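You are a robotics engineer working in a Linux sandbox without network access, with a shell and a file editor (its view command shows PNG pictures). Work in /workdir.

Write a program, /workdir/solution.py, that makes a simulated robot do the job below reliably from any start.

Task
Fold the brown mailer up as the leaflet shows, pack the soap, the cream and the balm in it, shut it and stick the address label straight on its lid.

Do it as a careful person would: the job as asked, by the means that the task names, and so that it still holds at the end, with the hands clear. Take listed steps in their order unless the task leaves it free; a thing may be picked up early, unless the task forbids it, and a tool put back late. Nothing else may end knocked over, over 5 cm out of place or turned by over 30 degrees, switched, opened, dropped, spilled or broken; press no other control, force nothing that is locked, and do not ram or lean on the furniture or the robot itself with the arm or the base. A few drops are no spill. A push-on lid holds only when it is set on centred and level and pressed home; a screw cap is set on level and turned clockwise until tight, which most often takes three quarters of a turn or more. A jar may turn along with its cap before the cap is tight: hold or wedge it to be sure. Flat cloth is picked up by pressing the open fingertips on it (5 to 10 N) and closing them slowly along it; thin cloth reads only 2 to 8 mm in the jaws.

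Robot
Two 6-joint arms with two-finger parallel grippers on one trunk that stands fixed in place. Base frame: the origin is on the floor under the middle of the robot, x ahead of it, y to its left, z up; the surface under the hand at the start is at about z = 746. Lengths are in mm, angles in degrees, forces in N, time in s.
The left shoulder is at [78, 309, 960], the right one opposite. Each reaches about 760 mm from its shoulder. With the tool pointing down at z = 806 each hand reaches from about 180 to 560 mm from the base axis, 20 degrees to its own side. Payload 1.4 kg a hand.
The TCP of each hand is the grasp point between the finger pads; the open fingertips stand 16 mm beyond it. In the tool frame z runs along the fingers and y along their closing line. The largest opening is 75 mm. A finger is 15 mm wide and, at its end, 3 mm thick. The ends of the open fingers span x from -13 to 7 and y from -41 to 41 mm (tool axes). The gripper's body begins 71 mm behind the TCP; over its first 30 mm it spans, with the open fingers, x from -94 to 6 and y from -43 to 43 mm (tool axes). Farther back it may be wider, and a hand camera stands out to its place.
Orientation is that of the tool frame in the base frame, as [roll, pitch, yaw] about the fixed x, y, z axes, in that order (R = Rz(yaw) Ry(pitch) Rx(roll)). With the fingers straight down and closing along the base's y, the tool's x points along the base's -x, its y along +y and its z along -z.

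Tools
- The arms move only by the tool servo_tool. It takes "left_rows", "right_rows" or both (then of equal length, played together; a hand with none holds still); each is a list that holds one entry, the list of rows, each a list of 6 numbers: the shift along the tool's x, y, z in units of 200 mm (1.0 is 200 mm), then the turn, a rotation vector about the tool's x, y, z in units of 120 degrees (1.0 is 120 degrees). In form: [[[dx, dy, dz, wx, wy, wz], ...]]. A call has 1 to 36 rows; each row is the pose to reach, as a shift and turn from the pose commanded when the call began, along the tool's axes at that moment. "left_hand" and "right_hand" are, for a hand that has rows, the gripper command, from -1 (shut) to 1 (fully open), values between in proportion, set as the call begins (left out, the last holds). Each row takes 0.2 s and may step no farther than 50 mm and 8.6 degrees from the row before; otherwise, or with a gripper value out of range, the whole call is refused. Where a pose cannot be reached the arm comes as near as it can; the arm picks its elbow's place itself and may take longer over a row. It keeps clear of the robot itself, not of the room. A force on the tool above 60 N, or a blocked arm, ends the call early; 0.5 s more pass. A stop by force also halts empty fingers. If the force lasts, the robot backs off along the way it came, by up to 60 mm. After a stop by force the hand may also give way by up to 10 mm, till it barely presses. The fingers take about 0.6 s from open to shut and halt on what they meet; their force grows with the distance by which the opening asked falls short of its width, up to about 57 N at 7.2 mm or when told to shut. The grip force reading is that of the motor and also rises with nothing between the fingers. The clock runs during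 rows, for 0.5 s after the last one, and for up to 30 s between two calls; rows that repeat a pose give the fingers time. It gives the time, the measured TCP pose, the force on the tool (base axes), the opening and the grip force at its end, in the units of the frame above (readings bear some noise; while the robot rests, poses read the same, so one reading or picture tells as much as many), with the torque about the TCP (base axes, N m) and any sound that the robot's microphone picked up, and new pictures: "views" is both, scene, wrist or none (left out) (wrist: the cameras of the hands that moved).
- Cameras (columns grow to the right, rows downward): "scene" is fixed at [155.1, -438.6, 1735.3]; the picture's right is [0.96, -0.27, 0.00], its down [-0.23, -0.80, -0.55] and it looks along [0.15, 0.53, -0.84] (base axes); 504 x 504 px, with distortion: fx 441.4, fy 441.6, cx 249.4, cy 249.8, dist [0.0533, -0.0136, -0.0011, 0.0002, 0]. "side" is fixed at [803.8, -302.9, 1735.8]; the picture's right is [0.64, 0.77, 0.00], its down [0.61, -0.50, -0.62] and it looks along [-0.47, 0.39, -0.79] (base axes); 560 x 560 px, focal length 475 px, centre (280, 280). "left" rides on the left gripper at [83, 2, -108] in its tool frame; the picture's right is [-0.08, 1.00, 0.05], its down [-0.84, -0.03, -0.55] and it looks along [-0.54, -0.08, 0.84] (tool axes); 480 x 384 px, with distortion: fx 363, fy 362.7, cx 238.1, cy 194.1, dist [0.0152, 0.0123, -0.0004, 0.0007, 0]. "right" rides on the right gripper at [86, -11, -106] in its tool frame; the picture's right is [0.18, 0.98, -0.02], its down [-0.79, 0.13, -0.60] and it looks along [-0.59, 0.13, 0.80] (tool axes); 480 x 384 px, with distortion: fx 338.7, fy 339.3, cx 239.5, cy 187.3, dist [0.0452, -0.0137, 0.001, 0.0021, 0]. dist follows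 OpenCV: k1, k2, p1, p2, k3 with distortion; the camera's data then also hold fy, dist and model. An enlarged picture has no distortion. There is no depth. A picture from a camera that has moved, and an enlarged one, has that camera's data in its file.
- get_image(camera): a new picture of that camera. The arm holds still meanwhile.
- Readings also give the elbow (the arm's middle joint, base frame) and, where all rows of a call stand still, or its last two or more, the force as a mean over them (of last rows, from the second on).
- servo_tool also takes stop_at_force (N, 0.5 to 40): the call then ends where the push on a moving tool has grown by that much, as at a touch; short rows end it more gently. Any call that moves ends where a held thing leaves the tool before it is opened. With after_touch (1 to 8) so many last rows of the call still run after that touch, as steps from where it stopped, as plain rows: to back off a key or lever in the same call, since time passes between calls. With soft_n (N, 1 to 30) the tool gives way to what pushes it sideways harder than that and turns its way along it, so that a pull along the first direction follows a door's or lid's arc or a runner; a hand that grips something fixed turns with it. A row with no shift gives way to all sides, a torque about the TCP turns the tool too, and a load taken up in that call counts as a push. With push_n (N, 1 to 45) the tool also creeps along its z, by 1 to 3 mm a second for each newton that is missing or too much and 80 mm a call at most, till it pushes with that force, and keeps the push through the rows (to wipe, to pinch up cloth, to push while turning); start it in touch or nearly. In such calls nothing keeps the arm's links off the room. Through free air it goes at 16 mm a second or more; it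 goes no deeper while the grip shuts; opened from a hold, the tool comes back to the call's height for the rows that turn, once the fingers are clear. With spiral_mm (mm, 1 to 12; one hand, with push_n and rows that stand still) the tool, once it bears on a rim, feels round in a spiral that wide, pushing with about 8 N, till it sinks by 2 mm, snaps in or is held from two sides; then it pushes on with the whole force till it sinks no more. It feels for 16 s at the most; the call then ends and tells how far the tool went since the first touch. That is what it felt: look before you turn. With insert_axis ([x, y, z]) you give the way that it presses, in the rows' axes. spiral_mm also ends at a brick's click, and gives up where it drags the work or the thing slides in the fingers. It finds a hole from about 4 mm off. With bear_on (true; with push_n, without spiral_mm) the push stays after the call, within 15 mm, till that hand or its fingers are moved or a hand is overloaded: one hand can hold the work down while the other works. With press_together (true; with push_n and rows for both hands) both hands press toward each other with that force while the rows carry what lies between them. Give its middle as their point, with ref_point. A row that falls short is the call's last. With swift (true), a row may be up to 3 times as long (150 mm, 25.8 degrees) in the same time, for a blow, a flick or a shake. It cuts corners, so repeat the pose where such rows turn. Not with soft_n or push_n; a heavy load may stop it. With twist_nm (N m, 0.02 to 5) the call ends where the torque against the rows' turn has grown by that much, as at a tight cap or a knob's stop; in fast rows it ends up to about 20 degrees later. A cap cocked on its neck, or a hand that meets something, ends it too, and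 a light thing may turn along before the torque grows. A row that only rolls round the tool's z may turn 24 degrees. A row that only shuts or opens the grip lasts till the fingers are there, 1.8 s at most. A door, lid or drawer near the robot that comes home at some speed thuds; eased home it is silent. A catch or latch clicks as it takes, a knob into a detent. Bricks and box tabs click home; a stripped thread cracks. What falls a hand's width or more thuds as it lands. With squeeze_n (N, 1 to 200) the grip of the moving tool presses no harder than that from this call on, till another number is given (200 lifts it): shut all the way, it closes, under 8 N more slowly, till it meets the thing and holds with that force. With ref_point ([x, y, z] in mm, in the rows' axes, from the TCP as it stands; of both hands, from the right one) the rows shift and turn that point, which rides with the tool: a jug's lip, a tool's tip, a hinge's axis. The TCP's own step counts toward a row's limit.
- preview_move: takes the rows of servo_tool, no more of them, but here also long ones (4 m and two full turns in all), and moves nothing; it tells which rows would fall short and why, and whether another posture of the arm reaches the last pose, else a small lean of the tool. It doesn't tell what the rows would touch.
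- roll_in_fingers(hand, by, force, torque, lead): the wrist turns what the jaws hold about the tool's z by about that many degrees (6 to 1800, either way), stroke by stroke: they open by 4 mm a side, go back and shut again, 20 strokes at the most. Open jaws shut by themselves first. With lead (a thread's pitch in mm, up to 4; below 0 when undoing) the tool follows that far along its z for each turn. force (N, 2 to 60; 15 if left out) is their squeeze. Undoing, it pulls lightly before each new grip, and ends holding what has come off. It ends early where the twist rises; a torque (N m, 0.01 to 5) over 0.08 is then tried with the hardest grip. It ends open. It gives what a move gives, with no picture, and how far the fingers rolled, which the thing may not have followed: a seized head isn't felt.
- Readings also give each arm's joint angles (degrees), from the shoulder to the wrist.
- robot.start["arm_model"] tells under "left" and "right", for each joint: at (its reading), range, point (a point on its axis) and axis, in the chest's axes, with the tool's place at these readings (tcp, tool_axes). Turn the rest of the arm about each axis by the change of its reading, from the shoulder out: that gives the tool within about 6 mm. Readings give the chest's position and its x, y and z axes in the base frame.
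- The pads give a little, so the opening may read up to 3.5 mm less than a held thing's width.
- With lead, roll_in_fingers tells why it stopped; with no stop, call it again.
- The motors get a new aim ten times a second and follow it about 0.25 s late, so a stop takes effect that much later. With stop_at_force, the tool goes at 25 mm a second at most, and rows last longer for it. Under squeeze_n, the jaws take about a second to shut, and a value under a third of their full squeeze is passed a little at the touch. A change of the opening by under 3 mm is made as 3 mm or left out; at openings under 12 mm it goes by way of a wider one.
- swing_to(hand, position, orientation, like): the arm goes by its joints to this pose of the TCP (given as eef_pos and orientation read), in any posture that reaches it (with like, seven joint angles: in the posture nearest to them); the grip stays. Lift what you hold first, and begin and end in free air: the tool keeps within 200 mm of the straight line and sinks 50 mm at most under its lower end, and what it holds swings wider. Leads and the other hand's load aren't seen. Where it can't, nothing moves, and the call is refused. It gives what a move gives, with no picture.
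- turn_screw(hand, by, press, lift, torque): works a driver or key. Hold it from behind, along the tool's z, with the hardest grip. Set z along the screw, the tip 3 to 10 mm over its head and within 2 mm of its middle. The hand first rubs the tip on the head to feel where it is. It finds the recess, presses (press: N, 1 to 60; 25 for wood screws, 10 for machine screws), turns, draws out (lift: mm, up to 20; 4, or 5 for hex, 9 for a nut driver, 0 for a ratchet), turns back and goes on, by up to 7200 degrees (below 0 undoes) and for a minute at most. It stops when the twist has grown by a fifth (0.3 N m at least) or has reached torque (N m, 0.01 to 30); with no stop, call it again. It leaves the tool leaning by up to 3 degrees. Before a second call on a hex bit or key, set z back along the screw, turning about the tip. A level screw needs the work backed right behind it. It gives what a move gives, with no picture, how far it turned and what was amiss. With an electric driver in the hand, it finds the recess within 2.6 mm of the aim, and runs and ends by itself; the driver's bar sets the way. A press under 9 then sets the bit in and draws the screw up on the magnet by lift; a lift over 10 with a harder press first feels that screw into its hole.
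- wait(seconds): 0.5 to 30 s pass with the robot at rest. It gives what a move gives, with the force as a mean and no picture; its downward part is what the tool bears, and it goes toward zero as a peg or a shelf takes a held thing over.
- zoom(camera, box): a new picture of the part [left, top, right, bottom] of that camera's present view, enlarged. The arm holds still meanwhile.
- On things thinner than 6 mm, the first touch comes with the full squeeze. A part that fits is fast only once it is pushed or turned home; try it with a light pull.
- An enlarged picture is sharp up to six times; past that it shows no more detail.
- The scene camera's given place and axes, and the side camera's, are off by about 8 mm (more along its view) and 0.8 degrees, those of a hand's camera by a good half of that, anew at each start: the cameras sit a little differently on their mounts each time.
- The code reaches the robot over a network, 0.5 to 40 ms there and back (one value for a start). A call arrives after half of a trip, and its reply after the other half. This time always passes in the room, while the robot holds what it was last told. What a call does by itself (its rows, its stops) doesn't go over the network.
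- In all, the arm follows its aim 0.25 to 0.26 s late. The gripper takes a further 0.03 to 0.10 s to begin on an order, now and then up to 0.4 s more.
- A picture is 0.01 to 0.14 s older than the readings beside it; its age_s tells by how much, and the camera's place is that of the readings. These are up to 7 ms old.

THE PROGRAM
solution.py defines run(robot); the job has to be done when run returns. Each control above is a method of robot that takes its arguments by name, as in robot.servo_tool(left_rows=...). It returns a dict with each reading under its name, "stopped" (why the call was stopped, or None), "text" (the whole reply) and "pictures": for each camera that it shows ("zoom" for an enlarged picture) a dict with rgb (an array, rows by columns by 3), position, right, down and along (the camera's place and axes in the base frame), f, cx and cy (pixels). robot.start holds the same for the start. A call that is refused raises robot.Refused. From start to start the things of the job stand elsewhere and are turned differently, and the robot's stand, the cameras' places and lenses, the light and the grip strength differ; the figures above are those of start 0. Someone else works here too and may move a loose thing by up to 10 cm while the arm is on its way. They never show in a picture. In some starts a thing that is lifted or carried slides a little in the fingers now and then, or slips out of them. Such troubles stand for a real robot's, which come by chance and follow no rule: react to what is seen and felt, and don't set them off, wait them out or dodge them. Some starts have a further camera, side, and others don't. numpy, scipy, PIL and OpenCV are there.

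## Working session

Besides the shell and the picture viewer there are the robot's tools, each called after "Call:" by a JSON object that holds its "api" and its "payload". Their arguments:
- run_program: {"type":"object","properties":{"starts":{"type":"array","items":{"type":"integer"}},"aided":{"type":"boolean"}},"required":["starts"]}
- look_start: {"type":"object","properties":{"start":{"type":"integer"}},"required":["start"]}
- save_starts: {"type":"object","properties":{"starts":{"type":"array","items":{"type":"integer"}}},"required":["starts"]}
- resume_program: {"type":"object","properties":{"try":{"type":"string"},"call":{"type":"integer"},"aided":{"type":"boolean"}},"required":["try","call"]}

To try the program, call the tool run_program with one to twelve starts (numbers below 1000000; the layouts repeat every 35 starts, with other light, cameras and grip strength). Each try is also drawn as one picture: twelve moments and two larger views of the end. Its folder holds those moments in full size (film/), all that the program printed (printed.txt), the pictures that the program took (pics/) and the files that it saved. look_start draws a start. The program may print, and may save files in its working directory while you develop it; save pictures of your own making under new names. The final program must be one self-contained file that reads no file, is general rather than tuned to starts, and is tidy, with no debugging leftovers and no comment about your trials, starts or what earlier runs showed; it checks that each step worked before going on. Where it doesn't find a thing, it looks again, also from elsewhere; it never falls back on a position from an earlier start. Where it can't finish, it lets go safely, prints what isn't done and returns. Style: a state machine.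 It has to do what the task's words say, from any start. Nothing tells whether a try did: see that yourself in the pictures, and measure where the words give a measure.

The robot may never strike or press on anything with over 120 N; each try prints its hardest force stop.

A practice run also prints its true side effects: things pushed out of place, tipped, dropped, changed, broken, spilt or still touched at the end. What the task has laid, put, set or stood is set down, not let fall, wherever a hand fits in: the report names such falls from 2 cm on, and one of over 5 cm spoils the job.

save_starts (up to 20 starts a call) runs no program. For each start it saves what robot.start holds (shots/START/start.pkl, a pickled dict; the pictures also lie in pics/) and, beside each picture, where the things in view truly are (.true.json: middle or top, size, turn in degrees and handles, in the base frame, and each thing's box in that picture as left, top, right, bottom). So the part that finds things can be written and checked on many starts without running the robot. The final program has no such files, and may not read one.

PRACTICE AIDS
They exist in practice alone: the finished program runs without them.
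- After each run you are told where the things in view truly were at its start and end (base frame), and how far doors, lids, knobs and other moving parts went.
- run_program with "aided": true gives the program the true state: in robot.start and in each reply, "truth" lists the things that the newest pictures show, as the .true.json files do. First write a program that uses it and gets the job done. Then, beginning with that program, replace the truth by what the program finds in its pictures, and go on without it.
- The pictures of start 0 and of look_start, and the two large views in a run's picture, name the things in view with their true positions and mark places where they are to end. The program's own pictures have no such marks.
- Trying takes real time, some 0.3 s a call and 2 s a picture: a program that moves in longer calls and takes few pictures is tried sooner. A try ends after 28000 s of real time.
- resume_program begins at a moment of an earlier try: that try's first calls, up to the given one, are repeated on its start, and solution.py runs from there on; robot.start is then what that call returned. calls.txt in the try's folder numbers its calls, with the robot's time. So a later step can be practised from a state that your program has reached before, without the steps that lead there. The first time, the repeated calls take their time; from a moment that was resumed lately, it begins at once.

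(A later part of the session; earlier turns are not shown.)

```bash
cd /workdir && cat $(tools/last)/notes.txt; python3 tools/show.py -c 4 -s 360
```

```text
[60 79s] hold left goal [ 30.  60. -13.] is [30.7 57.1  3.6] F [-3.6  1.6  4.9] TRUE box[377, -40, 746] yaw-1 tilt0
[60 79s] == CHECKPOINT hold TRUE box[377, -40, 746] yaw-1 tilt0
[61 84s] down right goal [-126.5  -60.    -0. ] is [-128.4  -60.2    0.5] F [-0.3  0.7  6.7] TRUE box[377, -40, 746] yaw-1 tilt0
[62 86s] in right goal [-118.5  -60.    -0. ] is [-127.3  -60.7    0.4] F [-3.4  0.   4.9] TRUE box[377, -40, 746] yaw-1 tilt0
[63 86s] in right goal [-112.5  -60.    -0. ] is [-126.9  -61.1    0.3] F [-5.5 -0.2  5.9] TRUE box[377, -40, 746] yaw-1 tilt0
[64 87s] in right goal [-108.5  -60.    -0. ] is [-126.6  -61.1    0.4] F [-7.1  0.1  8.6] TRUE box[377, -41, 746] yaw-1 tilt0
[66 88s] 3 right goal [-110.4  -60.     2.8] is [-119.2  -62.2    1.8] F [ 0.6  1.4 -0.8] TRUE box[377, -41, 746] yaw-1 tilt0
[67 89s] 6 right goal [-110.2  -60.     5.6] is [-114.3  -59.1    6.2] F [ 1.3  1.4 -0.9] TRUE box[378, -41, 746] yaw0 tilt0
[68 90s] 10 right goal [-109.7  -60.     9.4] is [-112.4  -58.4    8.9] F [-0.2  0.1  0.2] TRUE box[378, -41, 746] yaw0 tilt0
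[72 91s] 20 right goal [-107.2  -60.    18.5] is [-108.2  -58.    18.4] F [-0.4  0.  -1.5] TRUE box[378, -41, 746] yaw0 tilt0
[73 92s] 30 right goal [-103.3  -60.    27. ] is [-104.   -58.5   27. ] F [-0.5  0.2 -1.9] TRUE box[378, -41, 746] yaw0 tilt0
[74 93s] 45 right goal [-94.7 -60.   38.2] is [-94.9 -59.6  38.5] F [ 0.1  0.4 -3.5] TRUE box[378, -41, 746] yaw0 tilt0
[78 94s] 60 right goal [-83.5 -60.   46.8] is [-84.5 -59.5  47.4] F [-0.3  0.  -1.2] TRUE box[378, -41, 746] yaw0 tilt0
[79 95s] off right goal [-96.5 -60.   69.3] is [-97.5 -58.2  70.4] F [ 0.1 -0.2 -0.6] TRUE box[378, -41, 746] yaw0 tilt0
[80 97s] wait right goal [-96.5 -60.   69.3] is [-97.6 -58.3  70.2] F [ 0.3 -0.1 -0.7] TRUE box[378, -41, 746] yaw0 tilt0
[81 99s] wait right goal [-96.5 -60.   69.3] is [-97.6 -58.3  70.2] F [ 0.3 -0.2 -0.8] TRUE box[378, -41, 746] yaw0 tilt0
[82 101s] wait right goal [-96.5 -60.   69.3] is [-97.6 -58.3  70.2] F [ 0.2 -0.3 -0.6] TRUE box[378, -41, 746] yaw0 tilt0
[85 101s] == CHECKPOINT flip1 TRUE box[378, -41, 746] yaw0 tilt0
[85 101s] wall 35 cpu 1
/workdir/runs/008_start31 10
```

```bash
cd /workdir && cat > tools/t9.py <<'EOF'
import pickle,numpy as np,sys
sys.path.insert(0,'/workdir/src')
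from e_survey import *
np.set_printoptions(precision=2,suppress=True,linewidth=200)
st=pickle.load(open('/workdir/shots/31/start.pkl','rb'))
ch={h:Chain(st,h) for h in HANDS}
import re,ast
print(open('/workdir/runs/008_start31/calls.txt').read()[-900:])
for e in pickle.load(open('/workdir/runs/008_start31/log.pkl','rb')):
    r=e['reply']
    if 'left_torque' not in r: continue
    h='right'
    q=e['q'][h][0]; t,J=ch[h].jacobian(q)
    tau=J[:3].T@np.array(r[h+'_contact_force'])*180/np.pi/1000+J[3:].T@np.array(r[h+'_torque'])
    # goal minus pose in joints
    d=gap(e['pose'][h],e['goal'][h]); dq=np.linalg.solve(J,d)
    print(e['n'],'tau',-tau,'dq',dq)
EOF
python3 tools/t9.py | head -30
```

```text
 50.6 s get_image
41 53.0 s servo_tool
42 53.1 s get_image
43 55.5 s servo_tool
44 55.5 s get_image
45 58.1 s servo_tool
46 58.1 s get_image
47 59.7 s servo_tool
48 59.7 s get_image
49 62.4 s servo_tool
50 62.5 s get_image
51 65.9 s servo_tool
52 65.9 s get_image
53 67.7 s servo_tool
54 67.7 s get_image
55 71.0 s servo_tool
56 71.0 s get_image
57 72.7 s servo_tool
58 72.7 s get_image
59 75.3 s servo_tool
60 79.3 s servo_tool
61 84.3 s servo_tool
62 85.5 s servo_tool
63 86.4 s servo_tool
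64 87.3 s servo_tool
65 87.4 s get_image
66 88.1 s servo_tool
67 88.8 s servo_tool
68 89.6 s servo_tool
69 89.6 s zoom
```

```bash
cd /workdir && python3 - <<'EOF'
import re
s=open('src/z_dev.py').read()
s=s.replace("eye={h: a.eye()","aim={h: a.aim for h, a in rig.arms.items()}, eye={h: a.eye()")
open('src/z_dev.py','w').write(s)
EOF
cat > exp/e3.py <<'EOF'
def main(robot):
    job=revive(Bench,robot); rig=job.rig
    M=job.place
    def T(p,R): return M@tip_pose(p,R)
    def st(tag,h):
        a=job.arms[h]; note(tag,h,'goal',apply(inv(M)@a.goal,TIP),'is',apply(inv(M),a.tip),'F',a.force,tr())
    RL=leaning(70,30,180)
    h='right'; R=leaning(-90,8,-90)
    R=rot(EY,-10)@R
    def arc(r,a): return T((-DEPTH-4-r*math.cos(math.radians(a)),-10,r*math.sin(math.radians(a))),R)
    job.go(h,shifted(arc(64,0),25*EZ),then=[shifted(arc(64,0),-0*EZ)]); st('down',h)
    for x in (24,18,12):
        rig.line('left',[T((x,55,3-16),RL)],20); st('push','left')
    st('down',h)
    rig.picture(h)
    for a in (3,6,10,20,30,45,60):
        rig.line(h,[arc(56,a)],25); st(a,h)
        if a in(10,45): snap(job,120,at=(-80,-40,20)); rig.picture(h)
    rig.line(h,[arc(80,60)],50); st('off',h)
    for k in range(3):
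        rig.call('wait',seconds=1.5); st('wait',h)
    snap(job); rig.picture(h)
    checkpoint(job,'flip1')
EOF
python3 tools/build.py exp/e3.py runs/008_start31/ck_60.pkl
```

```text
(no output)
```

Call:
{"api": "resume_program", "payload": {"try": "008_start31", "call": 60, "aided": true}}

```text
start 31: the program ran to its end; ended at 101 s after 25 calls; force stops 0; side effects: order is still touched; picture: runs/009_start31/film.png
truly, at the start (base frame, mm): brown mailer middle [376.0, -38.0, 746.0], turned -91.0 degrees; soap middle [579.0, 367.0, 759.0], turned -118.0 degrees; brown mailer inside top [380.0, -38.0, 747.0], turned -91.0 degrees; cream middle [484.0, 358.0, 760.0], turned 49.0 degrees; balm middle [420.0, 368.0, 759.0], turned -140.0 degrees; address label middle [374.0, -398.0, 819.0], turned -81.0 degrees; label feeder middle [399.0, -394.0, 782.0], turned -81.0 degrees; teal t-shirt middle [297.0, -599.0, 781.0], its own corners (two of the hem, then the upper outer ends) [[291.0, -678.0, 746.0], [285.0, -605.0, 746.0], [393.0, -556.0, 745.0], [210.0, -647.0, 745.0]], the middle of its top edge [315.0, -516.0, 749.0], 19% lying open; brown mailer right inner wall middle [374.0, -237.0, 746.0], turned to 0.0 degrees (shut 90.0, open 0.0); brown mailer right wall top middle [374.0, -203.0, 746.0], turned to 0.0 degrees (shut 90.0, open 0.0); washcloth middle [508.0, -575.0, 766.0], its own corners [[493.0, -622.0, 747.0], [571.0, -539.0, 747.0], [474.0, -552.0, 784.0], [410.0, -638.0, 747.0]], 28% lying open; brown mailer right front ear middle [288.0, -157.0, 746.0], turned to -0.0 degrees (shut 90.0, open 0.0); brown mailer right outer wall middle [375.0, -168.0, 746.0], turned to -0.0 degrees (shut 90.0, open 0.0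); order board middle [484.0, 379.0, 747.0], turned -88.0 degrees; brown mailer right back ear middle [462.0, -159.0, 746.0], turned to 0.0 degrees (shut 90.0, open 0.0); left drawer of the table middle [431.0, 290.0, 649.0], slid to 0.0 (shut 0.0, open 310.0)
truly, at the end (base frame, mm): brown mailer middle [373.0, -48.0, 746.0], turned -90.0 degrees; soap middle [579.0, 367.0, 759.0], turned -118.0 degrees; brown mailer inside top [377.0, -48.0, 747.0], turned -90.0 degrees; cream middle [484.0, 358.0, 760.0], turned 49.0 degrees; balm middle [420.0, 368.0, 759.0], turned -140.0 degrees; address label middle [374.0, -398.0, 819.0], turned -81.0 degrees; brown mailer left outer wall middle [373.0, 82.0, 746.0], turned to 0.0 degrees (shut 90.0, open 0.0); brown mailer left back ear middle [460.0, 72.0, 746.0], turned to 0.0 degrees (shut 90.0, open 0.0); brown mailer front wall middle [285.0, -47.0, 746.0], turned to 0.0 degrees (shut 90.0, open 0.0); brown mailer back wall middle [461.0, -48.0, 746.0], turned to -0.0 degrees (shut 90.0, open 0.0); brown mailer left wall top middle [374.0, 117.0, 746.0], turned to -0.0 degrees (shut 90.0, open 0.0); brown mailer left front ear middle [287.0, 72.0, 746.0], turned to 0.0 degrees (shut 90.0, open 0.0); brown mailer left inner wall middle [374.0, 151.0, 746.0], turned to -0.0 degrees (shut 90.0, open 0.0); brown mailer right front ear middle [286.0, -167.0, 746.0], turned to 0.0 degrees (shut 90.0, open 0.0); brown mailer left lid wing middle [548.0, 62.0, 746.0], turned to 0.0 degrees (shut 90.0, open 0.0); brown mailer lid middle [547.0, -49.0, 746.0], turned to 0.0 degrees (shut 90.0, open 0.0)
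truly, parts that move: brown mailer right inner wall turns from 90 (shut) to 0 (open) degrees: 0 at the start, 0 to 0 on the way, 0 at the end; brown mailer right wall top turns from 90 (shut) to 0 (open) degrees: 0 at the start, 0 to 0 on the way, 0 at the end; brown mailer right front ear turns from 90 (shut) to 0 (open) degrees: -0 at the start, -0 to -0 on the way, 0 at the end; brown mailer right outer wall turns from 90 (shut) to 0 (open) degrees: -0 at the start, -0 to -0 on the way, -0 at the end; brown mailer right back ear turns from 90 (shut) to 0 (open) degrees: 0 at the start, 0 to 0 on the way, 0 at the end; left drawer of the table slides from 0 (shut) to 310 (open) mm: 0 at the start, 0 to 0 on the way, 0 at the end; right drawer of the table slides from 0 (shut) to 310 (open) mm: 0 at the start, 0 to 0 on the way, 0 at the end; brown mailer left inner wall turns from 90 (shut) to 0 (open) degrees: 0 at the start, 0 to 0 on the way, -0 at the end
```

```bash
cd /workdir && cat $(tools/last)/notes.txt; python3 tools/show.py -c 4 -s 360
```

```text
[61 84s] down right goal [-124.5  -10.    -0. ] is [-125.8  -10.5    0.5] F [-1.2 -1.6  7.6] TRUE box[377, -41, 746] yaw-1 tilt0
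[62 85s] push left goal [ 24.  55. -13.] is [30.3 53.6  4.3] F [1.7 0.5 3.3] TRUE box[376, -43, 746] yaw-1 tilt0
[63 86s] push left goal [ 18.  55. -13.] is [29.1 51.5  4. ] F [2.8 0.6 3.9] TRUE box[375, -45, 746] yaw0 tilt0
[64 87s] push left goal [ 12.  55. -13.] is [25.8 49.1  4.2] F [ 5.1 -0.9  1.9] TRUE box[373, -48, 746] yaw0 tilt0
[64 87s] down right goal [-124.5  -10.    -0. ] is [-125.8  -10.5    0.5] F [-1.3 -1.2  6.5] TRUE box[373, -48, 746] yaw0 tilt0
[66 88s] 3 right goal [-116.4  -10.     2.9] is [-116.9  -10.2    2.3] F [-2.9 -3.3  0.9] TRUE box[373, -48, 746] yaw0 tilt0
[67 89s] 6 right goal [-116.2  -10.     5.9] is [-116.5   -8.8    5.9] F [ 2.8  2.9 -2. ] TRUE box[373, -48, 746] yaw0 tilt0
[68 90s] 10 right goal [-115.6  -10.     9.7] is [-116.2   -9.5   10. ] F [ 0.2 -0.1 -1. ] TRUE box[373, -48, 746] yaw0 tilt0
[72 91s] 20 right goal [-113.1  -10.    19.2] is [-113.6   -9.    18.8] F [-0.5  0.8 -1.5] TRUE box[373, -48, 746] yaw0 tilt0
[73 92s] 30 right goal [-109.  -10.   28.] is [-109.    -9.7   27.8] F [ 0.3  0.6 -1.1] TRUE box[373, -48, 746] yaw0 tilt0
[74 93s] 45 right goal [-100.1  -10.    39.6] is [-100.6  -10.    40.7] F [-0.2  0.9 -1.2] TRUE box[373, -48, 746] yaw0 tilt0
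[78 94s] 60 right goal [-88.5 -10.   48.5] is [-90.1 -10.1  48.5] F [-0.6 -0.1 -1.4] TRUE box[373, -48, 746] yaw0 tilt0
[79 95s] off right goal [-100.5  -10.    69.3] is [-101.3   -9.2   70.2] F [ 0.3 -0.7 -1.1] TRUE box[373, -48, 746] yaw0 tilt0
[80 97s] wait right goal [-100.5  -10.    69.3] is [-101.3   -9.1   70.1] F [-0.   0.  -0.6] TRUE box[373, -48, 746] yaw0 tilt0
[81 99s] wait right goal [-100.5  -10.    69.3] is [-101.3   -9.1   70.1] F [ 0.4  0.1 -0.8] TRUE box[373, -48, 746] yaw0 tilt0
[82 101s] wait right goal [-100.5  -10.    69.3] is [-101.3   -9.1   70.1] F [ 0.2 -0.3 -0.6] TRUE box[373, -48, 746] yaw0 tilt0
[85 101s] == CHECKPOINT flip1 TRUE box[373, -48, 746] yaw0 tilt0
[85 101s] wall 38 cpu 1
/workdir/runs/009_start31 10
```

```bash
cd /workdir && cat > tools/t9.py <<'EOF'
import pickle,numpy as np,sys
sys.path.insert(0,'/workdir/src')
from e_survey import *
np.set_printoptions(precision=2,suppress=True,linewidth=200)
st=pickle.load(open('/workdir/shots/31/start.pkl','rb'))
ch={h:Chain(st,h) for h in HANDS}
A=[];B=[]
for e in pickle.load(open('/workdir/runs/009_start31/log.pkl','rb')):
  r=e['reply']
  if 'left_torque' not in r: continue
  for h in HANDS:
    q=e['q'][h][0]; t,J=ch[h].jacobian(q)
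    tau=J[:3].T@np.array(r[h+'_contact_force'])*180/np.pi/1000+J[3:].T@np.array(r[h+'_torque'])
    dq=ch[h].solve(e['aim'][h],q)[0]-q
    if e['n']<69: print(e['n'],h,'tau',-tau,'dq',dq)
    A.append(-tau);B.append(dq)
A=np.array(A);B=np.array(B)
for j in range(6):
    p=np.polyfit(B[:,j],A[:,j],1); print(j,p[0]*180/np.pi,p[1],np.std(A[:,j]-np.polyval(p,B[:,j])))
EOF
python3 tools/t9.py | head -30
```

```text
61 left tau [-0.21  1.42  0.26 -0.49  0.41 -0.05] dq [ 0.31  2.1   0.46 -1.75  1.06 -0.18]
61 right tau [-0.01  1.76  0.41 -0.41 -0.2  -0.01] dq [-0.11  0.47  0.2  -0.52 -0.36 -0.14]
62 left tau [ 0.66  1.69  1.11  0.22  0.14 -0.03] dq [ 0.87  1.05  1.09 -1.69  1.22 -0.19]
62 right tau [-0.13  1.5   0.42 -0.32 -0.11  0.  ] dq [-0.09  0.48  0.19 -0.52 -0.35 -0.11]
63 left tau [ 1.03  2.1   1.53  0.39  0.16 -0.07] dq [ 0.89  0.81  1.63 -0.96  1.26 -0.12]
63 right tau [-0.29  1.53  0.51 -0.23 -0.04 -0.  ] dq [-0.09  0.48  0.19 -0.52 -0.35 -0.11]
64 left tau [ 1.13  1.78  2.06  1.   -0.04 -0.06] dq [ 0.78  1.02  1.39  0.19  1.3  -0.2 ]
64 right tau [-0.12  1.5   0.35 -0.36 -0.08 -0.01] dq [-0.11  0.47  0.2  -0.52 -0.36 -0.14]
66 left tau [ 0.79  2.1   1.6   0.46  0.18 -0.07] dq [ 0.78  0.92  1.52  0.02  1.24 -0.18]
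66 right tau [-0.16 -0.55 -1.68 -0.99  0.05 -0.08] dq [-0.17  0.31 -0.25  0.23 -0.14 -0.12]
67 left tau [ 0.83  1.64  1.13  0.25  0.08 -0.02] dq [ 0.78  0.94  1.48  0.04  1.24 -0.18]
67 right tau [ 0.13  0.09  1.25  0.83 -0.02  0.14] dq [-0.24 -0.33 -0.28  0.43 -0.05 -0.02]
68 left tau [ 0.77  2.22  1.59  0.4   0.2  -0.05] dq [ 0.78  0.94  1.48  0.04  1.24 -0.18]
68 right tau [ 0.06 -0.27 -0.15  0.01 -0.    0.01] dq [-0.19 -0.17 -0.43  0.42 -0.08 -0.17]
0 52.64471237368765 0.10631695377783795 0.22305862870232418
1 83.57423675346938 0.36480548288993864 0.5680750720846929
2 55.41371575038413 0.07390475022262734 0.44345099090278944
3 13.097913532287931 0.16762945082279557 0.38944443165404985
4 6.330512839227928 -0.0031559866032506508 0.1138944940977825
5 24.840095204530783 0.054185531948774415 0.037599621888486506
```

```bash
cd /workdir && cat > exp/e4.py <<'EOF'
def main(robot):
    job=revive(Bench,robot); rig=job.rig
    job.obstacles = {"stand": (placed(30, 0, 0, 845 - rig.table), vec(150, 430, 40))}
    M=job.place
    def T(p,R): return M@tip_pose(p,R)
    def st(tag,h):
        a=job.arms[h]; note(tag,h,'goal',apply(inv(M)@a.goal,TIP),'is',apply(inv(M),a.tip),'F',a.force)
    h='left'
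    for p,R in (((130,220,0),leaning(70,30,180)),((-90,220,0),leaning(180,15,90))):
        job.go(h,shifted(T(p,R),25*EZ),then=[T(p,R)]); st('touch',h)
        for d in ((0,0,-15),(0,0,-35),(15,0,-35),(-15,0,-35),(0,15,-35),(0,-15,-35),(0,0,-50),(20,20,-50),(-20,20,-50),(-20,-20,-50),(20,-20,-50),(0,0,-20)):
            rig.line(h,[shifted(T(p,R),vec(*d))]*2,50); st('press',h)
        rig.line(h,[shifted(T(p,R),25*EZ)])
EOF
python3 tools/build.py exp/e4.py runs/006_start31/ck_59.pkl
```

```text
(no output)
```

Call:
{"api": "resume_program", "payload": {"try": "006_start31", "call": 59, "aided": true}}

```text
start 31: the program ran to its end; ended at 75 s after 0 calls; force stops 0; side effects: none; picture: runs/010_start31/film.png
truly, at the start (base frame, mm): brown mailer middle [376.0, -38.0, 746.0], turned -91.0 degrees; soap middle [579.0, 367.0, 759.0], turned -118.0 degrees; brown mailer inside top [380.0, -38.0, 747.0], turned -91.0 degrees; cream middle [484.0, 358.0, 760.0], turned 49.0 degrees; balm middle [420.0, 368.0, 759.0], turned -140.0 degrees; address label middle [374.0, -398.0, 819.0], turned -81.0 degrees; label feeder middle [399.0, -394.0, 782.0], turned -81.0 degrees; teal t-shirt middle [297.0, -599.0, 781.0], its own corners (two of the hem, then the upper outer ends) [[291.0, -678.0, 746.0], [285.0, -605.0, 746.0], [393.0, -556.0, 745.0], [210.0, -647.0, 745.0]], the middle of its top edge [315.0, -516.0, 749.0], 19% lying open; brown mailer right inner wall middle [374.0, -237.0, 746.0], turned to 0.0 degrees (shut 90.0, open 0.0); brown mailer right wall top middle [374.0, -203.0, 746.0], turned to 0.0 degrees (shut 90.0, open 0.0); washcloth middle [508.0, -575.0, 766.0], its own corners [[493.0, -622.0, 747.0], [571.0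, -539.0, 747.0], [474.0, -552.0, 784.0], [410.0, -638.0, 747.0]], 28% lying open; brown mailer right front ear middle [288.0, -157.0, 746.0], turned to -0.0 degrees (shut 90.0, open 0.0); brown mailer right outer wall middle [375.0, -168.0, 746.0], turned to -0.0 degrees (shut 90.0, open 0.0); order board middle [484.0, 379.0, 747.0], turned -88.0 degrees; brown mailer right back ear middle [462.0, -159.0, 746.0], turned to 0.0 degrees (shut 90.0, open 0.0); left drawer of the table middle [431.0, 290.0, 649.0], slid to 0.0 (shut 0.0, open 310.0)
truly, at the end (base frame, mm): brown mailer middle [376.0, -38.0, 746.0], turned -91.0 degrees; soap middle [579.0, 367.0, 759.0], turned -118.0 degrees; brown mailer inside top [380.0, -38.0, 747.0], turned -91.0 degrees; cream middle [484.0, 358.0, 760.0], turned 49.0 degrees; balm middle [420.0, 368.0, 759.0], turned -140.0 degrees; address label middle [374.0, -398.0, 819.0], turned -81.0 degrees; label feeder middle [399.0, -394.0, 782.0], turned -81.0 degrees; teal t-shirt middle [297.0, -599.0, 781.0], its own corners (two of the hem, then the upper outer ends) [[291.0, -678.0, 746.0], [285.0, -605.0, 746.0], [393.0, -556.0, 745.0], [210.0, -647.0, 745.0]], the middle of its top edge [315.0, -516.0, 749.0], 19% lying open; brown mailer right inner wall middle [374.0, -237.0, 746.0], turned to 0.0 degrees (shut 90.0, open 0.0); order board middle [484.0, 379.0, 747.0], turned -88.0 degrees; brown mailer right wall top middle [374.0, -203.0, 746.0], turned to 0.0 degrees (shut 90.0, open 0.0); brown mailer right front ear middle [288.0, -157.0, 746.0], turned to -0.0 degrees (shut 90.0, open 0.0); brown mailer right outer wall middle [375.0, -168.0, 746.0], turned to -0.0 degrees (shut 90.0, open 0.0); washcloth middle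 [508.0, -575.0, 766.0], its own corners [[493.0, -622.0, 747.0], [571.0, -539.0, 747.0], [474.0, -552.0, 784.0], [410.0, -638.0, 747.0]], 28% lying open; right drawer of the table middle [392.0, -309.0, 649.0], slid to 0.0 (shut 0.0, open 310.0); brown mailer left inner wall middle [379.0, 161.0, 746.0], turned to 0.0 degrees (shut 90.0, open 0.0)
truly, parts that move: brown mailer right inner wall turns from 90 (shut) to 0 (open) degrees: 0 at the start, 0 to 0 on the way, 0 at the end; brown mailer right wall top turns from 90 (shut) to 0 (open) degrees: 0 at the start, 0 to 0 on the way, 0 at the end; brown mailer right front ear turns from 90 (shut) to 0 (open) degrees: -0 at the start, -0 to -0 on the way, -0 at the end; brown mailer right outer wall turns from 90 (shut) to 0 (open) degrees: -0 at the start, -0 to -0 on the way, -0 at the end; brown mailer right back ear turns from 90 (shut) to 0 (open) degrees: 0 at the start, 0 to 0 on the way, 0 at the end; left drawer of the table slides from 0 (shut) to 310 (open) mm: 0 at the start, 0 to 0 on the way, 0 at the end; right drawer of the table slides from 0 (shut) to 310 (open) mm: 0 at the start, 0 to 0 on the way, 0 at the end; brown mailer left inner wall turns from 90 (shut) to 0 (open) degrees: 0 at the start, 0 to 0 on the way, 0 at the end
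k (most recent call last):
  File "solution.py", line 999, in run
    main(robot)
    ~~~~^^^^^^^
  File "solution.py", line 1016, in main
    job.go(h,shifted(T(p,R),25*EZ),then=[T(p,R)]); st('touch',h)
    ~~~~~~^^^^^^^^^^^^^^^^^^^^^^^^^^^^^^^^^^^^^^^
  File "solution.py", line 865, in go
    path = self.route(hand, target, opening)
  File "solution.py", line 847, in route
    raise Failure(f"there is no free way for the {hand} hand")
<run_path>.Failure: there is no free way for the left hand
```

```bash
cd /workdir && cat $(tools/last)/notes.txt
```

```text
[59 0s] Traceback (most recent call last):
  File "solution.py", line 999, in run
    main(robot)
    ~~~~^^^^^^^
  File "solution.py", line 1016, in main
    job.go(h,shifted(T(p,R),25*EZ),then=[T(p,R)]); st('touch',h)
    ~~~~~~^^^^^^^^^^^^^^^^^^^^^^^^^^^^^^^^^^^^^^^
  File "solution.py", line 865, in go
    path = self.route(hand, target, opening)
  File "solution.py", line 847, in route
    raise Failure(f"there is no free way for the {hand} hand")
<run_path>.Failure: there is no free way for the left hand

[59 0s] wall 2 cpu 2
```

```bash
cd /workdir && cat tools/mock.py tools/dev.py tools/sheet.py; python3 - <<'EOF'
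import solution as S, numpy as np
from solution import *
job=revive(Bench,None); rig=job.rig
job.obstacles = {"stand": (placed(30, 0, 0, 845 - rig.table), vec(150, 430, 40))}
M=job.place
for p,R in (((130,220,25),leaning(70,30,180)),((-90,220,25),leaning(180,15,90))):
    t=M@tip_pose(p,R); a=job.arms['left']
    print(job.room('left',[a.goal,t]),a.joints(t),a.joints(a.goal))
    path=rig.sweep('left',a.goal,t); print(job.room('left',path))
print(a.chain.low,a.chain.high)
print(a.chain.points)
EOF
```

```text
"""dry run of solution.py with an ideal fake robot (no physics); pictures are those of the start"""
import sys,pickle,os,numpy as np
from scipy.spatial.transform import Rotation
g={'__name__':'sol'}; exec(compile(open('/workdir/solution.py').read(),'solution.py','exec'),g)
class R:
    Refused=RuntimeError
    def __init__(s,n):
        s.start=pickle.load(open(f'/workdir/shots/{n}/start.pkl','rb')); s.r={k:v for k,v in s.start.items() if k not in('pictures','arm_model')}; s.r['pictures']={}; s.first=True
    def servo_tool(s,**k):
        job=g['DEV']['job']; n=0
        for h,a in job.arms.items():
            if s.first: s.r[h+'_grip_width']=a.opening
            if h+'_rows' in k:
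                rows=np.array(k[h+'_rows'][0]); n=len(rows); assert n<=36
                rows=np.r_[np.zeros((1,6)),rows]; m=3 if k.get('swift') else 1
                assert np.linalg.norm(np.diff(rows[:,:3],axis=0),axis=1).max()*200<=50*m,'step'
                Q=Rotation.from_rotvec(rows[:,3:]*120,degrees=True); assert np.degrees((Q[:-1].inv()*Q[1:]).magnitude().max())<=8.6*m,'turn'
            s.r[h+'_eef_pos']=list(a.aim[:3,3]); s.r[h+'_orientation']=list(Rotation.from_matrix(a.aim[:3,:3]).as_euler('xyz',degrees=True))
            s.r[h+'_joint angles']=list(np.insert(a.wanted,2,0))
            if h+'_hand' in k: s.r[h+'_grip_width']=37.5*(k[h+'_hand']+1)
        s.first=False; s.r['clock']+=.2*n+.55
        return dict(s.r)
    def wait(s,seconds): return dict(s.r)
    def get_image(s,camera): return dict(stopped=None,pictures={camera:s.start['pictures'][camera]})
    def zoom(s,camera,box): return dict(stopped=None,pictures={'zoom':s.start['pictures'][camera]})
os.makedirs('/tmp/mock',exist_ok=True); os.chdir('/tmp/mock')
g['MOCK']=True
g['run'](R(int(sys.argv[1]) if len(sys.argv)>1 else 0)); print(open('notes.txt').read())
import sys; sys.path[:0]=['/workdir/src','/workdir/tools']
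import pickle,glob,json,time
from sheet import sheet
from PIL import Image
from b_card import *
np.set_printoptions(precision=2,suppress=True,linewidth=200)
def readpose(r,h): return frame(Rotation.from_euler('xyz',r[h+'_orientation'],degrees=True).as_matrix(),r[h+'_eef_pos'])
def truth_frame(r):
    m=[t for t in r['truth'] if t['name']=='brown mailer'][0]
    return placed(m['centre'][0],m['centre'][1],m['yaw']+90,m['centre'][2]-1.5)
def overlay(view,pose,angles,s=2,spread=1.5,only=None):
    im=cv2.resize(view.rgb,None,fx=s,fy=s,interpolation=cv2.INTER_CUBIC)
    index,lift,across,found,w=match_edges(view,pose,angles,spread,only)
    P,_,F=cut_edges(angles); px=view.project(P[index]+lift[:,None]*F[index],pose)
    for p,f,ww,a in zip(px,found,w,across):
        ok=ww>.1 and abs((p-f)@a)<1.2
        cv2.circle(im,tuple(int(round(v*16)) for v in (p+.5)*s-.5),20,(0,255,0) if ok else (255,0,0),-1,cv2.LINE_AA,4)
    return im
import pickle,json,numpy as np,cv2,sys
from PIL import Image
def sheet(ims,cols,path,scale=1):
    h=max(i.shape[0] for i in ims); w=max(i.shape[1] for i in ims)
    rows=(len(ims)+cols-1)//cols
    S=np.zeros((rows*h,cols*w,3),np.uint8)
    for k,i in enumerate(ims):
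        S[(k//cols)*h:(k//cols)*h+i.shape[0],(k%cols)*w:(k%cols)*w+i.shape[1]]=i
    if scale!=1: S=cv2.resize(S,None,fx=scale,fy=scale,interpolation=cv2.INTER_AREA if scale<1 else cv2.INTER_CUBIC)
    Image.fromarray(S).save(path)
[  34.  -553.6] [  4.6 208.2  16.1 -33.1  61.8  -2. ] [-35.  -8. 112.  68.  90.  -0.]
[  34.    34.1   34.1   34.1   34.1   34.1   34.1   34.1   34.1   29.4    2.   -26.6  -55.9  -86.  -116.6 -147.4 -178.4 -209.2 -239.7 -269.6 -298.9 -327.2 -354.3 -380.1 -404.3 -426.8 -447.3 -465.8 -482.1 -496.  -507.5 -516.4 -522.7 -526.2 -605.
 -524.9 -520.1 -512.5 -502.1 -489.  -473.3 -455. ]
[34. 25.] [ 41.5  13.2 142.6  13.9  99.7 -53.6] [-35.  -8. 112.  68.  90.  -0.]
[34.1 34.1 34.1 34.1 34.1 34.1 34.1 34.1 34.1 34.1 34.1 34.1 34.  34.  34.  34.  34.  33.9 25. ]
[-148.  -88.    2.  -88.    2. -118.] [173. 118. 175.  88. 178. 118.]
[[  59.9  299.9  919.2]
 [  74.5  313.6  960.1]
 [  89.5  327.7 1223.3]
 [ 272.3  499.7 1198.5]
 [ 301.6  527.3 1124.9]
 [ 272.7  500.9 1089.2]]
```

```bash
cd /workdir && sed -i 's/((130,220,0),leaning(70,30,180))/((85,200,0),leaning(100,20,180))/' exp/e4.py && python3 tools/build.py exp/e4.py runs/006_start31/ck_59.pkl && python3 tools/mock.py 31 | tail -3
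```

```text
[86 43s] press left goal [-90. 220. -20.] is [-90.3 220.3 -19.1] F [-0.1  0.6  0.1]
[87 44s] wall 0 cpu 1
```

Call:
{"api": "resume_program", "payload": {"try": "006_start31", "call": 59, "aided": true}}

```text
start 31: the program ran to its end; ended at 119 s after 28 calls; force stops 6, the hardest at 83 N; side effects: none; picture: runs/011_start31/film.png
truly, at the start (base frame, mm): brown mailer middle [376.0, -38.0, 746.0], turned -91.0 degrees; soap middle [579.0, 367.0, 759.0], turned -118.0 degrees; brown mailer inside top [380.0, -38.0, 747.0], turned -91.0 degrees; cream middle [484.0, 358.0, 760.0], turned 49.0 degrees; balm middle [420.0, 368.0, 759.0], turned -140.0 degrees; address label middle [374.0, -398.0, 819.0], turned -81.0 degrees; label feeder middle [399.0, -394.0, 782.0], turned -81.0 degrees; teal t-shirt middle [297.0, -599.0, 781.0], its own corners (two of the hem, then the upper outer ends) [[291.0, -678.0, 746.0], [285.0, -605.0, 746.0], [393.0, -556.0, 745.0], [210.0, -647.0, 745.0]], the middle of its top edge [315.0, -516.0, 749.0], 19% lying open; brown mailer right inner wall middle [374.0, -237.0, 746.0], turned to 0.0 degrees (shut 90.0, open 0.0); brown mailer right wall top middle [374.0, -203.0, 746.0], turned to 0.0 degrees (shut 90.0, open 0.0); washcloth middle [508.0, -575.0, 766.0], its own corners [[493.0, -622.0, 747.0], [571.0, -539.0, 747.0], [474.0, -552.0, 784.0], [410.0, -638.0, 747.0]], 28% lying open; brown mailer right front ear middle [288.0, -157.0, 746.0], turned to -0.0 degrees (shut 90.0, open 0.0); brown mailer right outer wall middle [375.0, -168.0, 746.0], turned to -0.0 degrees (shut 90.0, open 0.0); order board middle [484.0, 379.0, 747.0], turned -88.0 degrees; brown mailer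 right back ear middle [462.0, -159.0, 746.0], turned to 0.0 degrees (shut 90.0, open 0.0); left drawer of the table middle [431.0, 290.0, 649.0], slid to 0.0 (shut 0.0, open 310.0)
truly, at the end (base frame, mm): brown mailer middle [376.0, -38.0, 746.0], turned -91.0 degrees; soap middle [579.0, 367.0, 759.0], turned -118.0 degrees; brown mailer inside top [380.0, -38.0, 747.0], turned -91.0 degrees; cream middle [484.0, 358.0, 760.0], turned 49.0 degrees; balm middle [420.0, 368.0, 759.0], turned -140.0 degrees; address label middle [374.0, -398.0, 819.0], turned -81.0 degrees; brown mailer left inner wall middle [379.0, 161.0, 746.0], turned to 0.0 degrees (shut 90.0, open 0.0); brown mailer left front ear middle [291.0, 83.0, 746.0], turned to -0.0 degrees (shut 90.0, open 0.0); brown mailer left wall top middle [378.0, 127.0, 746.0], turned to 0.0 degrees (shut 90.0, open 0.0); brown mailer left outer wall middle [378.0, 92.0, 746.0], turned to -0.0 degrees (shut 90.0, open 0.0); brown mailer left back ear middle [464.0, 81.0, 746.0], turned to 0.0 degrees (shut 90.0, open 0.0); brown mailer front wall middle [289.0, -37.0, 746.0], turned to 0.0 degrees (shut 90.0, open 0.0); label feeder middle [399.0, -394.0, 782.0], turned -81.0 degrees; teal t-shirt middle [297.0, -599.0, 781.0], its own corners (two of the hem, then the upper outer ends) [[291.0, -678.0, 746.0], [285.0, -605.0, 746.0], [393.0, -556.0, 745.0], [210.0, -647.0, 745.0]], the middle of its top edge [315.0, -516.0, 749.0], 19% lying open; brown mailer back wall middle [465.0, -39.0, 746.0], turned to -0.0 degrees (shut 90.0, open 0.0); order board middle [484.0, 379.0, 747.0], turned -88.0 degrees
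truly, parts that move: brown mailer right inner wall turns from 90 (shut) to 0 (open) degrees: 0 at the start, 0 to 0 on the way, 0 at the end; brown mailer right wall top turns from 90 (shut) to 0 (open) degrees: 0 at the start, 0 to 0 on the way, 0 at the end; brown mailer right front ear turns from 90 (shut) to 0 (open) degrees: -0 at the start, -0 to -0 on the way, -0 at the end; brown mailer right outer wall turns from 90 (shut) to 0 (open) degrees: -0 at the start, -0 to -0 on the way, -0 at the end; brown mailer right back ear turns from 90 (shut) to 0 (open) degrees: 0 at the start, 0 to 0 on the way, 0 at the end; left drawer of the table slides from 0 (shut) to 310 (open) mm: 0 at the start, 0 to 0 on the way, 0 at the end; right drawer of the table slides from 0 (shut) to 310 (open) mm: 0 at the start, 0 to 0 on the way, 0 at the end; brown mailer left inner wall turns from 90 (shut) to 0 (open) degrees: 0 at the start, 0 to 0 on the way, 0 at the end
```

```bash
cd /workdir && cat $(tools/last)/notes.txt; cat > tools/t9.py <<'EOF'
import pickle,numpy as np,sys,glob
sys.path.insert(0,'/workdir/src')
from e_survey import *
np.set_printoptions(precision=2,suppress=True,linewidth=200)
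st=pickle.load(open('/workdir/shots/31/start.pkl','rb'))
ch={h:Chain(st,h) for h in HANDS}
D=[]
for e in pickle.load(open(sorted(glob.glob('/workdir/runs/*'))[-1]+'/log.pkl','rb')):
    r=e['reply']; h='left'
    q=e['q'][h][0]; t,P,A=ch[h].links(q)
    Jv=np.cross(A,apply(t,TIP)-P)/1000
    dq=ch[h].solve(e['aim'][h],q)[0]-q
    F=-np.array(r[h+'_contact_force'])
    if F[2]<-8: D.append((Jv,dq,F)); print(e['n'],'tau',Jv@F,'dq',dq,r[h+'_torque'])
T=np.array([J@F for J,dq,F in D]); Q=np.array([dq for J,dq,F in D])
print('kp',(T*Q).sum(0)/(Q*Q).sum(0)*57.3, (T*T).sum(0)/(T*Q).sum(0)*57.3)
EOF
python3 tools/t9.py
```

```text
[60 79s] touch left goal [ 85. 200.   0.] is [ 85.3 200.7   0.4] F [-1.7 -0.1  0.5]
[61 80s] press left goal [ 85. 200. -15.] is [ 85.2 200.4  -0.1] F [-1.9  1.6  7.6]
[62 81s] press left goal [ 85. 200. -35.] is [ 85.1 200.6  -1. ] F [-3.2  5.3 14.2]
[63 82s] press left goal [100. 200. -35.] is [ 85.9 199.4  -1.5] F [-6.   3.9 12.7]
[64 84s] press left goal [ 70. 200. -35.] is [ 84.7 200.5  -0.6] F [ 1.   4.2 14.2]
[65 85s] press left goal [ 85. 215. -35.] is [ 85.3 201.4  -1.4] F [-2.9  1.2 11.4]
[66 86s] press left goal [ 85. 185. -35.] is [ 85.4 199.1  -1. ] F [-2.9  8.8 18.4]
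[67 88s] press left goal [ 85. 200. -50.] is [ 85.  199.3  -2.1] F [-3.1  5.8 20.4]
[68 89s] press left goal [105. 220. -50.] is [ 86.5 202.3  -2.2] F [-6.3  0.5 16.9]
[69 91s] press left goal [ 65. 220. -50.] is [ 84.6 202.2  -1.1] F [ 0.7  3.1 16.2]
[70 92s] press left goal [ 65. 180. -50.] is [ 84.3 198.6  -1.1] F [-2.6 11.4 24.2]
[71 94s] press left goal [105. 180. -50.] is [ 86.6 198.1  -1.9] F [-6.9  8.4 21.1]
[72 96s] press left goal [ 85. 200. -20.] is [ 84.7 199.5   0.1] F [1.2 0.5 7.1]
[74 101s] touch left goal [-90. 220.  -0.] is [-92.5 221.6   0. ] F [0.2 1.  1.6]
[75 102s] press left goal [-90. 220. -15.] is [-92.  222.2  -1. ] F [-9.  -0.4 24.6]
[76 104s] press left goal [-90. 220. -35.] is [-93.7 223.6  -3.7] F [-20.7  -2.7  49.8]
[77 105s] press left goal [-75. 220. -35.] is [-93.5 222.9  -4. ] F [-22.   -5.1  51.9]
[78 106s] press left goal [-105.  220.  -35.] is [-94.1 223.4  -3.8] F [-14.   -3.3  40.7]
[79 107s] !! {'stopped': 'stopped in row 3 (left hand): the force on the tool passed its limit at 74 N (the readings are from after the stop); the commanded pose is now the measured one', 'stops so far': '1, the hardest at 74 N', 'stopped in row 3 (left hand)': 'the force on the tool passed its limit at 74 N (the readings are from after the stop); the commanded pose is now the measured one'}
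[79 107s] press left goal [-92.7 225.4   0.7] is [-92.9 224.9   0.7] F [-1.6  0.7  1.8]
[80 109s] !! {'stops so far': '1, the hardest at 74 N'}
[80 109s] press left goal [-90. 205. -35.] is [-94.5 225.1  -3.7] F [-20.5   0.6  54.9]
[81 110s] !! {'stopped': 'stopped in row 2 (left hand): the force on the tool passed its limit at 73 N (the readings are from after the stop); the commanded pose is now the measured one', 'stops so far': '2, the hardest at 74 N', 'stopped in row 2 (left hand)': 'the force on the tool passed its limit at 73 N (the readings are from after the stop); the commanded pose is now the measured one'}
[81 110s] press left goal [-93.7 230.1   3.5] is [-93.5 230.6   3.5] F [-0.3 -0.8  2.3]
[82 111s] !! {'stopped': 'stopped in row 5 (left hand): the force on the tool passed its limit at 83 N (the readings are from after the stop); the commanded pose is now the measured one', 'stops so far': '3, the hardest at 83 N', 'stopped in row 5 (left hand)': 'the force on the tool passed its limit at 83 N (the readings are from after the stop); the commanded pose is now the measured one'}
[82 111s] press left goal [-92.8 228.7   1.7] is [-93.  228.1   1.7] F [ 0.1 -0.7  2.6]
[83 113s] !! {'stopped': 'stopped in row 5 (left hand): the force on the tool passed its limit at 82 N (the readings are from after the stop); the commanded pose is now the measured one', 'stops so far': '4, the hardest at 83 N', 'stopped in row 5 (left hand)': 'the force on the tool passed its limit at 82 N (the readings are from after the stop); the commanded pose is now the measured one'}
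[83 113s] press left goal [-93.  230.8   0.9] is [-92.7 231.4   1. ] F [-1.4 -0.1  1.6]
[84 115s] !! {'stopped': 'stopped in row 8 (left hand): the force on the tool passed its limit at 67 N (the readings are from after the stop); the commanded pose is now the measured one', 'stops so far': '5, the hardest at 83 N', 'stopped in row 8 (left hand)': 'the force on the tool passed its limit at 67 N (the readings are from after the stop); the commanded pose is now the measured one'}
[84 115s] press left goal [-90.4 232.9   5.4] is [-90.2 233.4   5.4] F [ 0.8 -0.7  1.7]
[85 117s] !! {'stopped': 'stopped in row 7 (left hand): the force on the tool passed its limit at 68 N (the readings are from after the stop); the commanded pose is now the measured one', 'stops so far': '6, the hardest at 83 N', 'stopped in row 7 (left hand)': 'the force on the tool passed its limit at 68 N (the readings are from after the stop); the commanded pose is now the measured one'}
[85 117s] press left goal [-93.1 233.9   3.8] is [-93.3 233.4   3.8] F [-0.8 -0.7  2.1]
[86 118s] !! {'stops so far': '6, the hardest at 83 N'}
[86 118s] press left goal [-90. 220. -20.] is [-92.1 226.4  -3.2] F [-13.6  -2.2  36.6]
[87 119s] !! {'stops so far': '6, the hardest at 83 N'}
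[87 119s] wall 36 cpu 1
62 tau [ 1.69  4.82  1.19 -1.31  0.19 -0.01] dq [ 0.83  4.57  0.54 -4.86  1.19 -0.12] [-0.01, 0.0, -0.02]
63 tau [ 0.74  3.67 -0.08 -2.06  0.44 -0.05] dq [ 0.63  3.86  0.36 -7.56  2.61 -0.35] [-0.05, -0.12, 0.02]
64 tau [ 1.84  5.76  2.91 -0.11  0.25 -0.05] dq [ 1.46  2.88  2.57 -4.03  2.06  0.14] [0.01, 0.1, -0.07]
65 tau [ 0.08  3.9   1.01 -1.02  0.75 -0.16] dq [-0.13  3.48  1.2  -4.43  4.03 -1.53] [-0.05, 0.05, 0.02]
66 tau [ 3.14  6.44  1.84 -1.56 -0.14  0.09] dq [ 2.38  4.05  1.21 -6.96  1.12  0.51] [-0.02, 0.02, -0.08]
67 tau [ 1.91  7.31  2.34 -1.51  0.63 -0.1 ] dq [ 1.09  5.39  1.93 -8.21  2.91 -0.95] [-0.01, 0.11, 0.0]
68 tau [-0.66  5.36  0.7  -2.24  1.44 -0.3 ] dq [-0.12  4.7   0.75 -9.6   6.25 -1.7 ] [-0.02, -0.07, 0.0]
69 tau [ 1.35  6.52  3.27 -0.09  0.79 -0.18] dq [ 0.8   4.15  2.66 -3.56  6.38 -0.75] [-0.12, 0.06, -0.06]
70 tau [ 4.22  8.71  3.01 -1.4  -0.24  0.12] dq [ 3.26  6.    2.28 -6.95  0.44  0.77] [-0.03, 0.0, -0.1]
71 tau [ 2.42  6.69  0.81 -2.98  0.17  0.06] dq [  1.78   5.58   1.02 -12.67   0.22  -0.36] [0.02, -0.16, 0.06]
75 tau [-1.15  4.29  0.53 -1.21 -0.68 -0.11] dq [-0.7   3.6   0.48 -4.45 -1.23 -0.1 ] [-0.28, 0.04, -0.14]
76 tau [-3.03  8.42  0.49 -2.75 -1.19 -0.3 ] dq [-2.33  7.25  1.   -9.87 -3.78 -0.87] [-0.55, 0.0, -0.19]
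77 tau [-3.73  9.05  0.69 -3.36 -0.5  -0.5 ] dq [ -3.23   7.19   1.49 -13.8   -2.04  -2.04] [-0.55, 0.06, -0.13]
78 tau [-2.39  7.49  1.81 -1.25 -1.4  -0.03] dq [-1.47  5.47  1.79 -7.82 -5.61  0.25] [-0.39, 0.12, -0.16]
80 tau [-2.2   8.97 -0.33 -3.83 -2.44 -0.25] dq [ -1.94   6.14   0.29 -10.89  -6.9    0.06] [-0.54, 0.17, -0.19]
86 tau [-2.04  6.45  0.84 -1.88 -1.01 -0.18] dq [-1.73  2.77  1.87 -7.34 -3.89 -1.1 ] [-0.29, -0.01, -0.07]
kp [74.32 75.69 59.88 13.9  13.68 10.45] [75.85 78.09 66.51 14.72 15.59 14.15]
```

```bash
cd /workdir && python3 - <<'EOF'
s=open('src/c_rig.py').read()
s=s.replace("BACKLASH = 0.13\n","BACKLASH = 0.13\nSTIFFNESS = vec(78, 78, 74, 14, 14, 11)\n")
s=s.replace('''    def rows(self, path):
        """Rows for true tool poses, each led a little so that the joints' friction is made up for."""
        aims = []
        for pose in path:
''','''    def rows(self, path, pushes):
        """Rows for true tool poses, led so that the soft joints overcome their friction and exert the pushes."""
        aims = []
        for pose, push in zip(path, pushes):
''')
s=s.replace('''            aims.append(self.chain.links(np.clip(q + FRICTION * way, self.chain.low + 1, self.chain.high - 1))[0])
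''','''            self.push = np.array(push, float)
            tool, points, axes = self.chain.links(q)
            lead = FRICTION * way + np.degrees(np.cross(axes, apply(tool, TIP) - points) @ push / 1000 / STIFFNESS)
            aims.append(self.chain.links(np.clip(q + lead, self.chain.low + 1, self.chain.high - 1))[0])
''')
s=s.replace("        self.way = np.zeros(6)\n        self.sights","        self.way, self.push = np.zeros(6), np.zeros(3)\n        self.sights")
s=s.replace("self.q, np.zeros(6)\n\n    def view","self.q, np.zeros(6)\n        self.push = np.zeros(3)\n\n    def view")
s=s.replace('''    def play(self, paths, grips=None, **options):''','''    def play(self, paths, grips=None, pushes=None, **options):''')
s=s.replace('''        for first in range(0, count, 36):
            args = {h + "_rows": [self.arms[h].rows(p[first:first + 36])] for h, p in paths.items()}
''','''        pushes = {h: list((pushes or {}).get(h, [np.zeros(3)])) for h in paths}
        pushes = {h: p + p[-1:] * (count - len(p)) for h, p in pushes.items()}
        for first in range(0, count, 36):
            part = slice(first, first + 36)
            args = {h + "_rows": [self.arms[h].rows(p[part], pushes[h][part])] for h, p in paths.items()}
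''')
s=s.replace('''    def line(self, hand, poses, speed=100, grip=None, **options):
        path = through(self.arms[hand].goal, poses, speed)
        return self.play({hand: path}, None if grip is None else {hand: grip}, **options)
''','''    def line(self, hand, poses, speed=100, grip=None, push=(0, 0, 0), **options):
        path = through(self.arms[hand].goal, poses, speed)
        return self.play({hand: path}, None if grip is None else {hand: grip}, {hand: [vec(*push)]}, **options)

    def press(self, hand, push, rows=3):
        arm = self.arms[hand]
        return self.play({hand: [arm.goal] * rows}, None, {hand: np.linspace(arm.push, push, rows + 1)[1:]})
''')
open('src/c_rig.py','w').write(s)
s=open('src/z_dev.py').read()
s=s.replace("    DEV['job'] = job\n","    DEV['job'] = job\n    for a in job.arms.values(): a.__dict__.setdefault('push', np.zeros(3))\n    job.obstacles.setdefault('stand', (placed(30, 0, 0, 845 - job.rig.table), vec(150, 430, 40)))\n")
s=s.replace("('text', 'clock',","('text', 'clock', 'stops so', 'stopped in',")
open('src/z_dev.py','w').write(s)
EOF
cat > exp/e3.py <<'EOF'
def main(robot):
    job=revive(Bench,robot); rig=job.rig
    M=job.place
    def T(p,R): return M@tip_pose(p,R)
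    def st(tag,h):
        a=job.arms[h]; note(tag,h,'goal',apply(inv(M)@a.goal,TIP),'is',apply(inv(M),a.tip),'F',a.force,tr())
    RL=leaning(90,30,180)
    job.go('left',T((20,50,25),RL),then=[T((20,50,3),RL)]); rig.press('left',vec(0,0,-6)); st('hold','left')
    checkpoint(job,'hold')
    h='right'; R=leaning(-90,8,-90)
    R=rot(EY,-10)@R
    def arc(r,a): return T((-DEPTH-5-r*math.cos(math.radians(a)),-45,r*math.sin(math.radians(a))),R)
    job.go(h,shifted(arc(64.5,0),25*EZ),then=[shifted(arc(64.5,0),-0*EZ)]); st('down',h)
    for x in (16,12,8):
        rig.line('left',[T((x,50,3),RL)],20,push=(-2,0,-6)); st('push','left')
    st('down',h)
    rig.picture(h)
    for a in (3,6,10,20,30,45,60):
        rig.line(h,[arc(62,a)],25,push=(2*math.cos(math.radians(a)),0,0)); st(a,h)
        if a in(10,45): snap(job,120,at=(-80,-40,20)); rig.picture(h)
    rig.line(h,[arc(80,60)],50); st('off',h)
    for k in range(3):
        rig.call('wait',seconds=1.5); st('wait',h)
    snap(job); rig.picture(h)
    checkpoint(job,'flip1')
EOF
python3 tools/build.py exp/e3.py runs/006_start31/ck_59.pkl; python3 tools/mock.py 31 | tail -3
```

```text
[86 20s] == CHECKPOINT flip1 TRUE 
[86 20s] wall 0 cpu 1
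```

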